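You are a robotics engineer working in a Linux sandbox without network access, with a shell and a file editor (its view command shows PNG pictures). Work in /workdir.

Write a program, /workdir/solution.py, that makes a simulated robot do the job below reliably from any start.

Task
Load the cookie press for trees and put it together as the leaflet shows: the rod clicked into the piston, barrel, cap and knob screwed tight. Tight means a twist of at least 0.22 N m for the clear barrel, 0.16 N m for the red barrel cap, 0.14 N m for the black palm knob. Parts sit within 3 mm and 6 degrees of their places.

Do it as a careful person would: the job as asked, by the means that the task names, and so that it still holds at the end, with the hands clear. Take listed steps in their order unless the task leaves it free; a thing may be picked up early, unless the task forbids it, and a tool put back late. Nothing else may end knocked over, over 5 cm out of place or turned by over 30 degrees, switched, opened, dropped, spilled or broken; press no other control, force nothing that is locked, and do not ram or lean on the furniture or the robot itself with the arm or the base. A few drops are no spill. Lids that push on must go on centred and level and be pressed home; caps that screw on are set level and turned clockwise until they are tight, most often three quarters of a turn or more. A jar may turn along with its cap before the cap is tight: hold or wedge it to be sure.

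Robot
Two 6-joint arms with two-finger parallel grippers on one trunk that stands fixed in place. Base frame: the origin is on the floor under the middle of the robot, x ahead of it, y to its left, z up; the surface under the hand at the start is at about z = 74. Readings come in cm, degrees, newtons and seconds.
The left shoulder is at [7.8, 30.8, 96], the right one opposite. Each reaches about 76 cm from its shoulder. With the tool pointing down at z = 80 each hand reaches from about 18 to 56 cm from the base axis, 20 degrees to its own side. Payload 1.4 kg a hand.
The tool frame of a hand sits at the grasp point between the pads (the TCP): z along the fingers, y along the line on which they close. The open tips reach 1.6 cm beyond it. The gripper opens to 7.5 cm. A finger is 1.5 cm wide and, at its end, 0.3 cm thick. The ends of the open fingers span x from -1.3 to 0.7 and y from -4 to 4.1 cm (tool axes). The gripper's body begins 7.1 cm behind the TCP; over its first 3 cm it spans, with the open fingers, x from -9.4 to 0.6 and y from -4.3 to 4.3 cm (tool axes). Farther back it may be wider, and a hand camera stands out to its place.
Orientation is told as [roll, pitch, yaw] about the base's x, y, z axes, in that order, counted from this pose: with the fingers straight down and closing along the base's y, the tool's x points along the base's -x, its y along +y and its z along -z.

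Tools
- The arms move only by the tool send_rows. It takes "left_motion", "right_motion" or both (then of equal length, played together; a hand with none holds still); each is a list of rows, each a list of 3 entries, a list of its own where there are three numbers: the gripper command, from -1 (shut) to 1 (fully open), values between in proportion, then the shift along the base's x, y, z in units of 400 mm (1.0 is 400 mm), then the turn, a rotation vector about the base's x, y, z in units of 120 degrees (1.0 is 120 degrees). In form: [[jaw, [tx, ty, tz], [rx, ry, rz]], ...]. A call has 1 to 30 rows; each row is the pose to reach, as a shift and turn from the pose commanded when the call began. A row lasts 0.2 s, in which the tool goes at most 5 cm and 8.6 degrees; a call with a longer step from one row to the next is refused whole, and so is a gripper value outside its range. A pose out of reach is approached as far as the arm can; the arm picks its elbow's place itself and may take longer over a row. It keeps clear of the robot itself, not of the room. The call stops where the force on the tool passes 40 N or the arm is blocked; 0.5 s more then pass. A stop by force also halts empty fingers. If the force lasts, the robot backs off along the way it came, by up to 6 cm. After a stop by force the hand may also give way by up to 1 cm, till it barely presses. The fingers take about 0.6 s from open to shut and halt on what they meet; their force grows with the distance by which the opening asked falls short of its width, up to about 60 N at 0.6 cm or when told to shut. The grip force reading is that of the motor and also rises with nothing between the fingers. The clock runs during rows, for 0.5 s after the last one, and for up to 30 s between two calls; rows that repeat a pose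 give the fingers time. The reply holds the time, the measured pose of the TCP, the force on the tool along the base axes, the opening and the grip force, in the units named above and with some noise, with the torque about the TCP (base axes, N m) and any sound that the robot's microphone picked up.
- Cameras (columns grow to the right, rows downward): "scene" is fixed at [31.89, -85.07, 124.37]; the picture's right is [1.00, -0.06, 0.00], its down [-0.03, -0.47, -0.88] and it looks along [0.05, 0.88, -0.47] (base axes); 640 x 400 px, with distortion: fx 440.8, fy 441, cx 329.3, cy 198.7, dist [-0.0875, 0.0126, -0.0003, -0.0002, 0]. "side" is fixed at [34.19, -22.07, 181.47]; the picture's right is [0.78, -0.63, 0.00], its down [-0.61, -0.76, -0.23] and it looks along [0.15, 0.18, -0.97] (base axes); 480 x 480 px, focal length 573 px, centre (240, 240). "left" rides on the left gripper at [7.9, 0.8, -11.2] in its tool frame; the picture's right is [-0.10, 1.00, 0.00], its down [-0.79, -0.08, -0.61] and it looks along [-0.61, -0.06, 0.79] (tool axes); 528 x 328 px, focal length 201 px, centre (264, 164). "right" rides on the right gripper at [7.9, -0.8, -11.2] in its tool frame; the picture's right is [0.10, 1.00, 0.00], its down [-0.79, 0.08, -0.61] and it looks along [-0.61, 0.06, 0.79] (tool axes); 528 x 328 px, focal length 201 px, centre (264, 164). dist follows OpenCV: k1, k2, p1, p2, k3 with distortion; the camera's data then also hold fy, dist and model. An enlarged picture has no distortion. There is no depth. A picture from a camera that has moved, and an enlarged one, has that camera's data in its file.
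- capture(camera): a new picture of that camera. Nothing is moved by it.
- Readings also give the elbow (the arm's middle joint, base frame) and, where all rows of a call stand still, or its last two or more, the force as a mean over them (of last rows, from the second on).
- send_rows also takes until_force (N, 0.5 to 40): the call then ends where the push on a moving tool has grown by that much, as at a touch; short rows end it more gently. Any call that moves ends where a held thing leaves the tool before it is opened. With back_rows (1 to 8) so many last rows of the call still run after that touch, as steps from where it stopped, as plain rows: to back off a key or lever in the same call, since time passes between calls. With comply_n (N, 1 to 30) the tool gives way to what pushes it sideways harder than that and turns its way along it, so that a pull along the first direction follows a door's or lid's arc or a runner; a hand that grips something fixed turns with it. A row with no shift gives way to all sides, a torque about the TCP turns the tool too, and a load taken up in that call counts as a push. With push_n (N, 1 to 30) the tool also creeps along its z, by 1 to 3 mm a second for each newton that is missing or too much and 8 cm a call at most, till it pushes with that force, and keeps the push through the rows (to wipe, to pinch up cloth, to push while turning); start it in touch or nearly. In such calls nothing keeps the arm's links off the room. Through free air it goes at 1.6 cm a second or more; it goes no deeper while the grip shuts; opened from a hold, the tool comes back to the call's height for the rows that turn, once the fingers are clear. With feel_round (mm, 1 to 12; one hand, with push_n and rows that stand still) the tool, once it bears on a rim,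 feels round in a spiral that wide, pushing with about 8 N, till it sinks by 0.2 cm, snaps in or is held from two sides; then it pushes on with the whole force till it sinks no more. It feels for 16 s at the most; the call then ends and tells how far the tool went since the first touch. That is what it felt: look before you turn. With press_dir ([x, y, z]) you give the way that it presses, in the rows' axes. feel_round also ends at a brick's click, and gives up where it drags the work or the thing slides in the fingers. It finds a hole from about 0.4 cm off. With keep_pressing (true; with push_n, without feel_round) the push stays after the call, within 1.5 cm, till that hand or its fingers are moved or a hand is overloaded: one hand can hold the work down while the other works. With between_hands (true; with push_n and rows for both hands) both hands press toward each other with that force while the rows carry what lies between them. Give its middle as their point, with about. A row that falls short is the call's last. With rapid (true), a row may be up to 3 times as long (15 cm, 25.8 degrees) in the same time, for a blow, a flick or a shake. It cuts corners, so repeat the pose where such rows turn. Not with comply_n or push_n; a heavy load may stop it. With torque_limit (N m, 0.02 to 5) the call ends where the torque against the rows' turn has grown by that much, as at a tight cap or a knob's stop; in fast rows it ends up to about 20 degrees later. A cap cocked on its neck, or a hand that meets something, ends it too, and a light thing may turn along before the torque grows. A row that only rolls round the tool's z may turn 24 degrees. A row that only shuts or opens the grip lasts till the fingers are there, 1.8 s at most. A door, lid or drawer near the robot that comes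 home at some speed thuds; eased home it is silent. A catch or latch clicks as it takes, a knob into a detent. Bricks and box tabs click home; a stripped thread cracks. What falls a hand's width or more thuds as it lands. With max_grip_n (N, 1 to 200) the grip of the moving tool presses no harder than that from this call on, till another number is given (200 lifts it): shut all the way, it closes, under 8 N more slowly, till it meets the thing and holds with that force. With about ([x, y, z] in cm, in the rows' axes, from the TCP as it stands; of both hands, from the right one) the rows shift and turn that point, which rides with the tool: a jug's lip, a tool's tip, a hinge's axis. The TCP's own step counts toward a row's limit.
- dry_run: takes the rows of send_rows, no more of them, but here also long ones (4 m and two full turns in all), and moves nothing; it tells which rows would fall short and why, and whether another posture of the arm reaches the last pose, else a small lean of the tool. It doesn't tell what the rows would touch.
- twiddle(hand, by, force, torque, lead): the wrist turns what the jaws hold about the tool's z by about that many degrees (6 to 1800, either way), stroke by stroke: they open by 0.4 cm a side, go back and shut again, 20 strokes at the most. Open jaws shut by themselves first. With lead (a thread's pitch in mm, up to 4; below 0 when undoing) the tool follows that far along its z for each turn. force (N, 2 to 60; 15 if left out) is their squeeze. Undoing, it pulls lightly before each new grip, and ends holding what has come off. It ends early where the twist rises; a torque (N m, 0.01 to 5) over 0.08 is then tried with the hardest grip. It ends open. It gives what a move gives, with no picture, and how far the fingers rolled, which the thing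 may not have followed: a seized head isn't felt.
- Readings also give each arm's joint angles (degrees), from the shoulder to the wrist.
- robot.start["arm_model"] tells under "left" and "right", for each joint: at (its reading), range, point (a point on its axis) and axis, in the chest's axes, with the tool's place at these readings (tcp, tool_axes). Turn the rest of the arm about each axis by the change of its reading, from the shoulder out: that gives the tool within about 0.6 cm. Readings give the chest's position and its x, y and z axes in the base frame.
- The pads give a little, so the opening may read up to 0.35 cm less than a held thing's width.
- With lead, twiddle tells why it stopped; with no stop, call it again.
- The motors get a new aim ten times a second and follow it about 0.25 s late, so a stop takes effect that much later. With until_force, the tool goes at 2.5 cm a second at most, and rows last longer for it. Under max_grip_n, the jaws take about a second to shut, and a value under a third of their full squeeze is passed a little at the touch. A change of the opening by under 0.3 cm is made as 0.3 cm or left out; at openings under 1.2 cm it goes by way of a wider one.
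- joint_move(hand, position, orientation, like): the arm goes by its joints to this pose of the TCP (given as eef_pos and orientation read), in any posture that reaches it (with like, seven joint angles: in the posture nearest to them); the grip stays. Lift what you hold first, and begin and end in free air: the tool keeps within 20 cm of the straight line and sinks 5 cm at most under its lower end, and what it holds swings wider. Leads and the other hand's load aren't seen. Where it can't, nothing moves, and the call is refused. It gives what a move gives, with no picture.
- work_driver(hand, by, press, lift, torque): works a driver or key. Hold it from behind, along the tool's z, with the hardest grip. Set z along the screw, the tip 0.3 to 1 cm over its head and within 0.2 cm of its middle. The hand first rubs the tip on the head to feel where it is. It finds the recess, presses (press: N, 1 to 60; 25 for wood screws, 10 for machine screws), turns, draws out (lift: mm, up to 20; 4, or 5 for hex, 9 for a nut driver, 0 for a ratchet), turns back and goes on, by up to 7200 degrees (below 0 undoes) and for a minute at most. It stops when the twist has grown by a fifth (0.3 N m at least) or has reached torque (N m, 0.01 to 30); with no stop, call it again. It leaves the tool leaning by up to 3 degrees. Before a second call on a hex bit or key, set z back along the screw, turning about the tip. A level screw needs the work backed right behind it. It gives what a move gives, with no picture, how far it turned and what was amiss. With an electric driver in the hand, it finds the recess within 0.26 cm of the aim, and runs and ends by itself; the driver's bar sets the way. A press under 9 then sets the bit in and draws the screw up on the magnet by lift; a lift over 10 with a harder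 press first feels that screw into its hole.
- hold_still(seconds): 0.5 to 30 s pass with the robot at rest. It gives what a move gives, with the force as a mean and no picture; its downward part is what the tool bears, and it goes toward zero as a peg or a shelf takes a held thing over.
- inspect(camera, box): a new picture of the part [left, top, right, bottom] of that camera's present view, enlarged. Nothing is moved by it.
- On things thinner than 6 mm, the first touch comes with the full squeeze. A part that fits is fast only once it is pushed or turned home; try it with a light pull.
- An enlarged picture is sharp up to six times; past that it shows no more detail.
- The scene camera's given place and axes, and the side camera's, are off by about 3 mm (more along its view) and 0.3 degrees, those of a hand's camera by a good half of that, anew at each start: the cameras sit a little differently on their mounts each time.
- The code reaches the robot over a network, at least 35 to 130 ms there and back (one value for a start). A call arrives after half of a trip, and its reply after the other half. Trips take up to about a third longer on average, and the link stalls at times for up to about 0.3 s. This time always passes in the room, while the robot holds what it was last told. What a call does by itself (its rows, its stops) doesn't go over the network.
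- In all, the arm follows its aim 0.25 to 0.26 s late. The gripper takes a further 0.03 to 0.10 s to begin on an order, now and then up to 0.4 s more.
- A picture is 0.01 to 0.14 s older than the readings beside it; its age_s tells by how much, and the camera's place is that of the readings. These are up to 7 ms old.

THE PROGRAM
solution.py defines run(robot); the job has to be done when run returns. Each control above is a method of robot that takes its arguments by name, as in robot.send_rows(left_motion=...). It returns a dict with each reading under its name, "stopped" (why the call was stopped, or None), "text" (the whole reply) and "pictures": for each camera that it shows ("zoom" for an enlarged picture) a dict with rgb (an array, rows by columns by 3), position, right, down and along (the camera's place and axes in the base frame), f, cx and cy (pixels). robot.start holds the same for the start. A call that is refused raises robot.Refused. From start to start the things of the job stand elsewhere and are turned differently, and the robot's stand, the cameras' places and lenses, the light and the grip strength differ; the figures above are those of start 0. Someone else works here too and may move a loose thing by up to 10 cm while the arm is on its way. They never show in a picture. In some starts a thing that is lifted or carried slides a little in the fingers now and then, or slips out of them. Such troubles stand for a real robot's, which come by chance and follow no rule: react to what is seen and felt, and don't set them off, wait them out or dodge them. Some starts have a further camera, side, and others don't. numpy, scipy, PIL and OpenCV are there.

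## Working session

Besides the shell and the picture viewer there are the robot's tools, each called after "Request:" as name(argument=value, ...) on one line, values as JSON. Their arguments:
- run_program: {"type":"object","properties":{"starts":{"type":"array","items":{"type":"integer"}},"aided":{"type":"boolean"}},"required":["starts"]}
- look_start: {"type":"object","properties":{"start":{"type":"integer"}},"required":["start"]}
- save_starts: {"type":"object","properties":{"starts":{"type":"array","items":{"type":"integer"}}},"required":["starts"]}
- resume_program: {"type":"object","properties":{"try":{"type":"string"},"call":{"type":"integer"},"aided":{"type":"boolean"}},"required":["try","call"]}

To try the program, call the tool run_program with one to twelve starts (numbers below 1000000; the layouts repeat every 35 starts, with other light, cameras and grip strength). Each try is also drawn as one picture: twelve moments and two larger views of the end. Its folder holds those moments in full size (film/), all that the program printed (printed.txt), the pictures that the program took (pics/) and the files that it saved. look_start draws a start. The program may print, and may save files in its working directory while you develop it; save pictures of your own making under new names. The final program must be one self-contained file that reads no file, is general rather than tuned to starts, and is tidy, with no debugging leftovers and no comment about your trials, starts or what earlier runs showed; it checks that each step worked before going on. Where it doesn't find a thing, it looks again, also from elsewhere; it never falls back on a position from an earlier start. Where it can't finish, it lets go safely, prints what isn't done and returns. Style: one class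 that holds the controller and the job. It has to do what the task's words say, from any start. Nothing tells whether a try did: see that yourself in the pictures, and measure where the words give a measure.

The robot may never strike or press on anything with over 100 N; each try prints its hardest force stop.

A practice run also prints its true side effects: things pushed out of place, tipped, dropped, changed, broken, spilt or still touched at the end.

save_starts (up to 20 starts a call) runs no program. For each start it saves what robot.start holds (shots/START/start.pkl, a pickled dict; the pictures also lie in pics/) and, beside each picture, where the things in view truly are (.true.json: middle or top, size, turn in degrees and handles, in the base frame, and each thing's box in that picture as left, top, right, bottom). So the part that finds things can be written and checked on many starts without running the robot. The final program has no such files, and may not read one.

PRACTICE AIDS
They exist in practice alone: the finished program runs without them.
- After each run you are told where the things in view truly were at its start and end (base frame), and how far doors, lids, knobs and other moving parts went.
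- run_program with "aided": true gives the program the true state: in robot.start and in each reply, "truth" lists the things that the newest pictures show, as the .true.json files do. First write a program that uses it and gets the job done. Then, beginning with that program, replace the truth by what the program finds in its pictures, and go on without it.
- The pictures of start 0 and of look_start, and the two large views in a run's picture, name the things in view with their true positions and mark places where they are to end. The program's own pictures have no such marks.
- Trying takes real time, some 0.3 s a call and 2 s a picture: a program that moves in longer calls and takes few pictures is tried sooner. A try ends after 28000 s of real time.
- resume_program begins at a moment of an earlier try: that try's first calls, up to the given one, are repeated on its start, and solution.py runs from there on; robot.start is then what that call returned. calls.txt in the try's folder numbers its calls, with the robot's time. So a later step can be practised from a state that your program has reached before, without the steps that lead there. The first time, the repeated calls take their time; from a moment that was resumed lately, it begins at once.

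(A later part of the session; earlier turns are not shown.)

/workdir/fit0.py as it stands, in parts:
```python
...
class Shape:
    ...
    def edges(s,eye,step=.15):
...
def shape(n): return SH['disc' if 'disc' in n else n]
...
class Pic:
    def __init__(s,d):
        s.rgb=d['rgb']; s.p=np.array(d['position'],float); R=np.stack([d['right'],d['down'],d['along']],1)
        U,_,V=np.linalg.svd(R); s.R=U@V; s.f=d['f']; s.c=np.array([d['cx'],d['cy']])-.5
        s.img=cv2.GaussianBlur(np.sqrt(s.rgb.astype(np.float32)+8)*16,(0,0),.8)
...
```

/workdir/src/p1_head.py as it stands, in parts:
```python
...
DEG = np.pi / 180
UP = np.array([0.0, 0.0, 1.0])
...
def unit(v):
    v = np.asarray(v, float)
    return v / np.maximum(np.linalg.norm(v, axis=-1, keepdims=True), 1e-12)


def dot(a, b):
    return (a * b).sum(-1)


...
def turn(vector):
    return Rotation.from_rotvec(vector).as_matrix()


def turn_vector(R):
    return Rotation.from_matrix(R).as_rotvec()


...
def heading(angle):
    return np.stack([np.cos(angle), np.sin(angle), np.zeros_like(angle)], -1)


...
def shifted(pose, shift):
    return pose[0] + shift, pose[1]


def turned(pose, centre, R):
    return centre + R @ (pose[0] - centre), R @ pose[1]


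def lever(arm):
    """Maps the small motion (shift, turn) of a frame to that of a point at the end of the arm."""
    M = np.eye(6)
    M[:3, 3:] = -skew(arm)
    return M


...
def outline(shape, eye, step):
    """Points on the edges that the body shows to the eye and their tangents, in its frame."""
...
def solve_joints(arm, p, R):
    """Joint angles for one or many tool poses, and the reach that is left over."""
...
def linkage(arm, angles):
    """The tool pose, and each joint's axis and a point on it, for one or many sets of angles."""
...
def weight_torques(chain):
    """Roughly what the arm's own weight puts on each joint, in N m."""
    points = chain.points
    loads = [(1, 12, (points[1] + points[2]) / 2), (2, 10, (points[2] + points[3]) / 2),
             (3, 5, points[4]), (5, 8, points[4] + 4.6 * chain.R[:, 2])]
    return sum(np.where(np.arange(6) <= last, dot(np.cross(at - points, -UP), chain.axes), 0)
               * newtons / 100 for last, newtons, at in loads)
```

View /workdir/v/a.png

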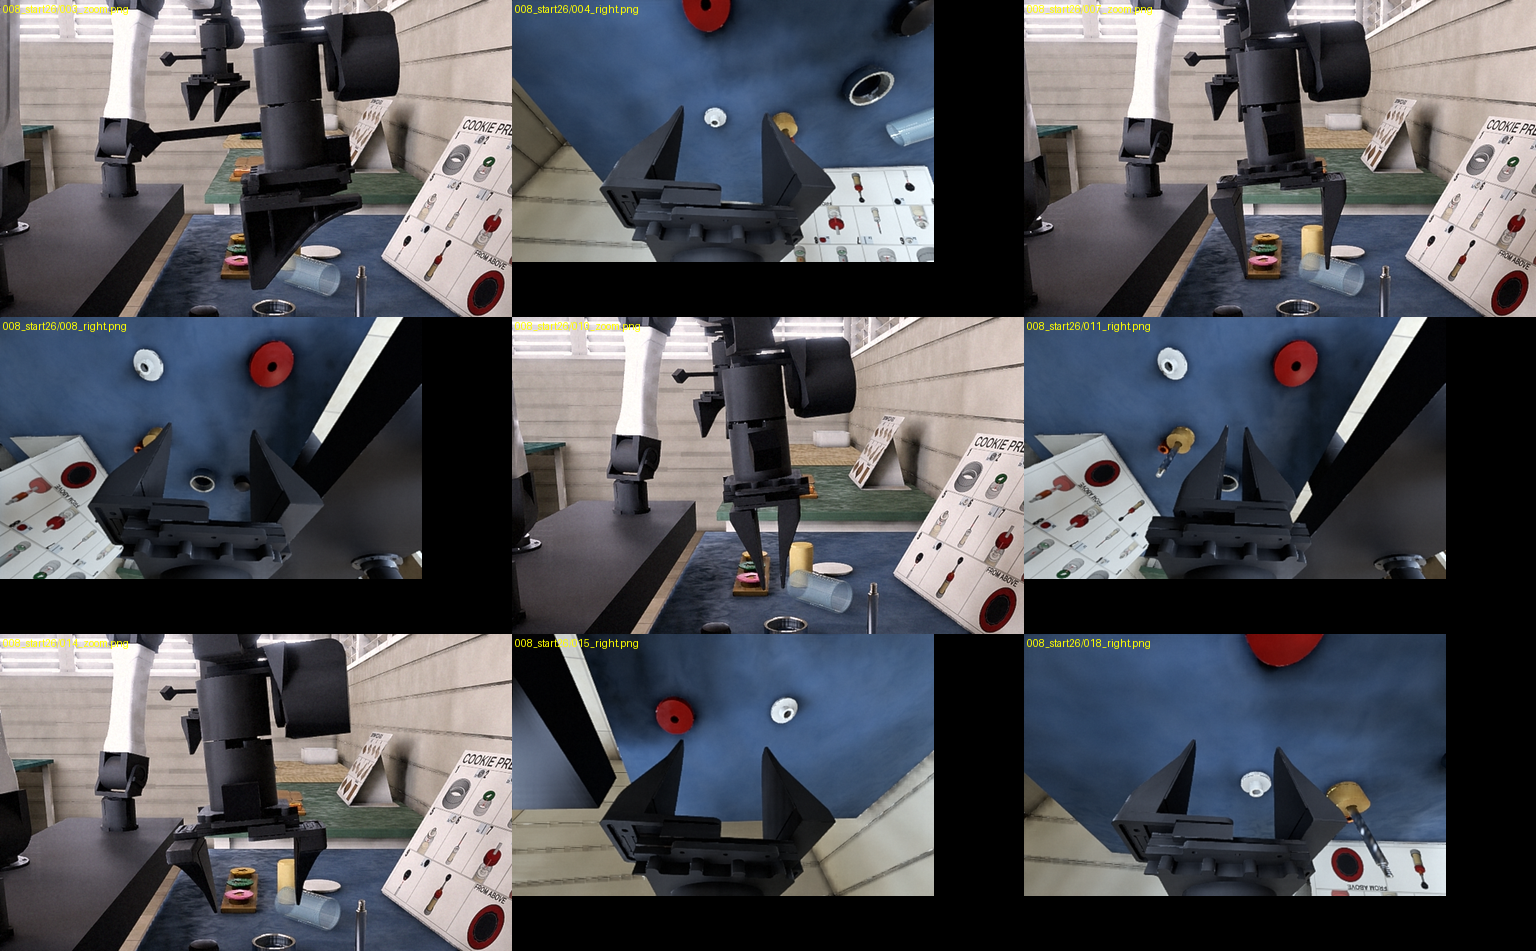

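```bash
cd /workdir; cat > src/p2_fit.py <<'E'

# ---------------------------------------------------------------- fitting outlines to pictures

def as_view(picture):
    """A picture with its camera's data, and a copy whose noise is alike in dark and light."""
    rgb = np.asarray(picture["rgb"], np.uint8)
    axes = np.stack([picture["right"], picture["down"], picture["along"]], 1)
    return Record(rgb=rgb, f=picture["f"], size=np.array(rgb.shape[1::-1]),
                  centre=np.array([picture["cx"], picture["cy"]]) - 0.5,
                  pose=(np.array(picture["position"], float), turn(turn_vector(axes))),
                  tone=cv2.GaussianBlur(16 * np.sqrt(rgb.astype(np.float32) + 8), (0, 0), 0.8))


def project(view, points):
    local = (points - view.pose[0]) @ view.pose[1]
    return view.centre + view.f * local[..., :2] / np.maximum(local[..., 2:], 0.1)


def framed(view, points, border=3):
    pixels = project(view, points)
    return ((pixels > border) & (pixels < view.size - 1 - border)).all(-1)


def nudged(pose, motion):
    return pose[0] + motion[:3], turn(motion[3:6]) @ pose[1]


def visible_outline(view, shape, pose, hidden, count):
    """About so many outline points in the body's frame, less those that can't be seen."""
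    step = (2 * np.pi * shape.profile[shape.rims, 0].sum() + 2 * shape.height) / count
    points, tangents = outline(shape, (view.pose[0] - pose[0]) @ pose[1], step)
    world = points @ pose[1].T + pose[0]
    seen = framed(view, world) & ~hidden(world)
    return Record(points=points[seen], tangents=tangents[seen], share=seen.mean())


def edge_model(view, edges, pose):
    """Pixels and normals of outline points, and their motion as the body shifts, turns, swells."""
    arms = edges.points @ pose[1].T
    local = (arms + pose[0] - view.pose[0]) @ view.pose[1]
    depth, axes = np.maximum(local[:, 2:], 0.1), view.pose[1].T
    slope = (axes[:2] - (local[:, :2] / depth)[..., None] * axes[2]) * (view.f / depth)[..., None]
    outward = unit(edges.points * [1, 1, 0]) @ pose[1].T
    direction = unit(dot(slope, (edges.tangents @ pose[1].T)[:, None]))
    return Record(pixels=view.centre + view.f * local[:, :2] / depth,
                  normals=direction[:, ::-1] * [1, -1],
                  motion=np.concatenate([slope, np.cross(arms[:, None], slope),
                                         slope @ outward[..., None]], 2))


def nearest_edges(view, pixels, normals, reach):
    """Offset along each normal to the likeliest edge, and the contrast of that edge."""
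    offsets = np.arange(-reach - 1.5, reach + 1.6, 0.5)
    profile = 0
    for side in (-1.5, 0, 1.5):
        at = (pixels + side * normals[:, ::-1] * [1, -1])[:, None] + offsets[:, None] * normals[:, None]
        profile = profile + cv2.remap(view.tone, at.astype(np.float32), None, cv2.INTER_LINEAR,
                                      borderMode=cv2.BORDER_REPLICATE) / 3
    slope = np.linalg.norm(profile[:, 2:] - profile[:, :-2], axis=2)
    before, here, after, offsets = slope[:, :-2], slope[:, 1:-1], slope[:, 2:], offsets[2:-2]
    merit = ((here >= before) & (here > after)) * np.minimum(here, 25)
    best = np.arange(len(pixels)), (merit * np.exp(-1.4 * (offsets / reach) ** 2)).argmax(1)
    bend = np.minimum(before[best] - 2 * here[best] + after[best], -1e-6)
    return offsets[best[1]] + 0.25 * np.clip((before[best] - after[best]) / bend, -1, 1), merit[best]


def edge_maps(view, blur):
    """How strongly an edge runs near each second pixel, for eight directions of its normal."""
    gx, gy = (cv2.Sobel(view.tone, cv2.CV_32F, *order) / 8 for order in ((1, 0), (0, 1)))
    xx, xy, yy = (cv2.pyrDown(dot(a, b)) for a, b in ((gx, gx), (gx, gy), (gy, gy)))
    maps = []
    for c, s in heading(np.arange(8) * np.pi / 8)[:, :2].astype(np.float32):
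        strength = np.sqrt(np.clip(c * c * xx + 2 * c * s * xy + s * s * yy, 0, 64)) / 8
        maps.append(cv2.GaussianBlur(strength, (0, 0), blur / 2) * max(1, blur / 3))
    return np.pad(maps - 0.8 * np.mean(maps, 0), ((0, 0), (1, 1), (1, 1)))


def likely_motions(view, model, prior):
    """A few distinct small motions under which the outline lies near edges of the picture."""
    root = np.linalg.cholesky(prior)
    motion = model.motion[..., :6] @ root
    spread = np.sqrt((motion ** 2).sum((1, 2)).mean())
    if spread < 1.5:
        return [np.zeros(6)]
    random = np.random.default_rng(0)
    maps = edge_maps(view, np.clip(spread / 8, 1.2, 6))
    bins = np.round(np.arctan2(*model.normals.T[::-1]) * 8 / np.pi).astype(int) % 8
    draws = 1.4 * random.standard_normal((2500, 6))
    for scatter in (0.4, 0.2, None):
        at = ((model.pixels + np.tensordot(draws, motion, (1, 2))) / 2 + 1.5).astype(int)
        at = np.clip(at, 0, np.array(maps.shape[:0:-1]) - 1)
        merit = 120 * maps[bins, at[..., 1], at[..., 0]].mean(1) - dot(draws, draws) / 2
        draws = draws[np.argsort(-merit)]
        if scatter:
            draws = np.repeat(draws[:60], 20, 0) + scatter * random.standard_normal((1200, 6))
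    across, chosen = dot(motion.transpose(2, 0, 1), model.normals), []
    while len(draws) and len(chosen) < 3:
        chosen.append(root @ draws[0])
        draws = draws[((draws - draws[0]) @ across).std(1) > 2]
    return chosen + [np.zeros(6)]


def refine(view, edges, pose, prior, motion):
    """Pulls the outline onto the nearest edges; tells how well it fits and what it measures."""
    firmness = np.diag([0.0] * 6 + [1 / 0.012 ** 2])
    stiffness = firmness + np.pad(np.linalg.inv(prior), (0, 1))
    motion = np.r_[motion, 0]
    for reach in (7, 5, 4, 3, 2.5):
        model = edge_model(view, edges, nudged(pose, motion))
        rows = dot(model.motion.transpose(2, 0, 1), model.normals).T
        start = model.pixels + model.normals * rows[:, 6:] * motion[6]
        offsets, contrast = nearest_edges(view, start, model.normals, reach)
        values = offsets + rows @ motion
        for _ in range(4):
            misses = values - rows @ motion
            weights = np.clip(contrast / 8, 0, 1) / (1 + (4 * misses / reach) ** 2) * 150 / len(rows)
            info, pull = rows.T @ (rows * weights[:, None]), rows.T @ (weights * values)
            motion = np.linalg.solve(info + stiffness, pull)
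    support = np.mean(np.clip((contrast - 1.5) / 3, 0, 1) * np.exp(-(misses / 1.2) ** 2))
    info = info + firmness
    return Record(motion=motion[:6], support=support, surprise=motion @ stiffness @ motion,
                  info=info[:6, :6] - np.outer(info[6, :6], info[6, :6]) / info[6, 6],
                  pull=pull[:6] - info[6, :6] * pull[6] / info[6, 6])


def fit_outline(view, shape, pose, prior, hidden):
    """The best fit of a body near its expected pose, or None if too little of it is in sight."""
    prior = prior + 1e-7 * np.eye(6)
    few = visible_outline(view, shape, pose, hidden, 200)
    if few.share < 0.3:
        return None
    fits = [refine(view, few, pose, prior, motion)
            for motion in likely_motions(view, edge_model(view, few, pose), prior)]
    motion = max(fits, key=lambda fit: 80 * fit.support - fit.surprise / 2).motion
    many = visible_outline(view, shape, nudged(pose, motion), hidden, 600)
    return refine(view, many, pose, prior, motion) if many.share > 0.3 else None


def as_measurement(fit, sight_line):
    """Rows, values and noise by which a fit measures the body's motion against the camera."""
    strength, directions = np.linalg.eigh(fit.info)
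    root, directions = np.sqrt(strength[strength > 0.01]), directions.T[strength > 0.01]
    rows = root[:, None] * directions
    floor = np.diag([0.01 ** 2] * 3 + [(0.25 * DEG) ** 2] * 3)
    floor[:3, :3] += np.outer(sight_line, sight_line) * 0.002 ** 2
    return rows, directions @ fit.pull / root, np.eye(len(root)) + rows @ floor @ rows.T

E
python - <<'E'
import re
s=open('/workdir/src/p1_head.py').read()
s=s.rstrip()+'''


# An arm's errors: offset, sag per N m and play of each joint, then shift and turn of its foot.
PLAY = np.array([0.1, 0.1, 0.15, 0.25, 0.25, 0.3]) * DEG
ARM_SPREAD = np.r_[np.array([0.8, 0.8, 0.8, 3, 3, 3]) * DEG,
                   np.array([0, 0.05, 0.08, 0.4, 0.6, 0.1]) * DEG,
                   PLAY, [0.5] * 3, [0.25 * DEG] * 3]
ARM_TYPICAL = np.r_[np.zeros(6), np.array([0, 0.07, 0.1, 0.8, 1.3, 0]) * DEG, np.zeros(12)]


def joint_errors(arm, angles):
    torques = weight_torques(linkage(arm, angles))
    return arm.error[:6] + arm.error[6:12] * torques + arm.error[12:18], torques


def true_tool(arm, angles):
    """Where the tool truly is at these joint readings, and how the arm's errors move it."""
    errors, torques = joint_errors(arm, angles)
    chain = linkage(arm, angles + errors)
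    pose = shifted(turned((chain.p, chain.R), arm.foot, turn(arm.error[21:])), arm.error[18:21])
    joints = np.vstack([np.cross(chain.axes, chain.p - chain.points).T, chain.axes.T])
    return pose, np.hstack([joints, joints * torques, joints, lever(chain.p - arm.foot)])


def joint_readings(arm, p, R):
    """What the joints read when the tool truly is at one or many poses, and the spare reach."""
    back = turn(-arm.error[21:])
    true, spare = solve_joints(arm, (p - arm.error[18:21] - arm.foot) @ back.T + arm.foot, back @ R)
    return true - joint_errors(arm, true - joint_errors(arm, true)[0])[0], spare

'''
s=s.replace('''    points = chain.points
    loads = [(1, 12, (points[1] + points[2]) / 2), (2, 10, (points[2] + points[3]) / 2),
             (3, 5, points[4]), (5, 8, points[4] + 4.6 * chain.R[:, 2])]
    return sum(np.where(np.arange(6) <= last, dot(np.cross(at - points, -UP), chain.axes), 0)
               * newtons / 100 for last, newtons, at in loads)
''','''    _, shoulder, elbow, knuckle, wrist, _ = np.moveaxis(chain.points, -2, 0)
    loads = [(1, 12, (shoulder + elbow) / 2), (2, 10, (elbow + knuckle) / 2),
             (3, 5, wrist), (5, 8, wrist + 4.6 * chain.R[..., 2])]
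    return sum(dot(np.cross(at[..., None, :] - chain.points, -UP), chain.axes)
               * (np.arange(6) <= last) * newtons / 100 for last, newtons, at in loads)
''')
open('/workdir/src/p1_head.py','w').write(s)
E
grep -n "def weight_torques" -A8 src/p1_head.py; python kin0.py 2>&1 | head -20
```

```text
278:def weight_torques(chain):
279-    """Roughly what the arm's own weight puts on each joint, in N m."""
280-    _, shoulder, elbow, knuckle, wrist, _ = np.moveaxis(chain.points, -2, 0)
281-    loads = [(1, 12, (shoulder + elbow) / 2), (2, 10, (elbow + knuckle) / 2),
282-             (3, 5, wrist), (5, 8, wrist + 4.6 * chain.R[..., 2])]
283-    return sum(dot(np.cross(at[..., None, :] - chain.points, -UP), chain.axes)
284-               * (np.arange(6) <= last) * newtons / 100 for last, newtons, at in loads)
285-
286-
fk err [0.07 0.06 0.07]
0 left 44 cost 196 off [ 0.52 -0.3  -0.36 -1.4   1.74  2.97] cam [ 0.18  0.03  0.07  0.11 -0.03 -0.02] sag [ 0.  0.  0.  0. -0. -0.] base [-0.91  0.17 -0.55] 
       mad [0.14 0.19 0.29 0.33 0.27 0.18]
0 left 44 cost 188 off [ 0.67 -1.44 -0.94 -1.27  1.84  3.12] cam [ 0.14  0.06  0.19  0.2  -0.03 -0.03] sag [0.   0.09 0.16 0.39 0.05 0.01] base [-0.76  0.17 -0.66] 
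       mad [0.13 0.16 0.25 0.34 0.35 0.18]
fk err [0.05 0.04 0.06]
0 right 44 cost 153 off [ 0.52  0.07  1.12 -0.4   1.58  2.36] cam [ 0.23 -0.12 -0.48 -0.26 -0.15  0.04] sag [-0. -0.  0.  0.  0. -0.] base [ 0.42 -0.04  0.03] 
       mad [0.18 0.12 0.23 0.28 0.52 0.13]
0 right 44 cost 148 off [ 0.46 -0.6   0.36 -0.3   1.58  2.31] cam [ 0.21 -0.12 -0.37 -0.26 -0.14  0.04] sag [ 0.    0.06  0.17  0.22  0.92 -0.  ] base [0.45 0.02 0.01] 
       mad [0.19 0.12 0.26 0.23 0.51 0.13]
13 left 42 cost 136 off [-0.21  0.15 -0.68  4.04 -0.83  3.79] cam [ 0.01 -0.14  0.03  0.03 -0.21  0.03] sag [ 0.  0. -0. -0. -0.  0.] base [ 1.14  0.59 -0.43] 
       mad [0.09 0.14 0.17 0.32 0.24 0.18]
13 left 42 cost 121 off [-0.12 -0.93  0.4   4.04 -0.79  3.89] cam [ 0.   -0.12  0.16  0.07 -0.26  0.03] sag [ 0.    0.08 -0.23  0.97  1.3  -0.01] base [ 1.29  0.55 -0.58] 
       mad [0.09 0.1  0.14 0.39 0.29 0.14]
13 right 44 cost 125 off [-0.83  0.28  0.69  0.37 -2.54  0.69] cam [ 0.24 -0.1  -0.59 -0.38 -0.18  0.03] sag [-0.  0. -0.  0.  0.  0.] base [ 0.39 -0.22 -0.07] 
       mad [0.11 0.12 0.1  0.32 0.4  0.25]
13 right 44 cost 101 off [-0.87 -1.39 -2.49  0.9  -2.52  0.63] cam [ 0.19 -0.09 -0.45 -0.37 -0.14  0.03] sag [-0.    0.14  0.7  -0.27  0.44  0.02] base [ 0.51 -0.11 -0.17] 
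       mad [0.08 0.14 0.13 0.33 0.23 0.26]
18 left 44 cost 69 off [ 0.47 -0.09  0.25 -0.68  1.78 -1.16] cam [ 0.03 -0.06 -0.26 -0.03  0.08  0.03] sag [-0.  0.  0. -0. -0.  0.] base [-0.08 -0.35 -0.06] 
       mad [0.1  0.09 0.12 0.15 0.22 0.16]
```

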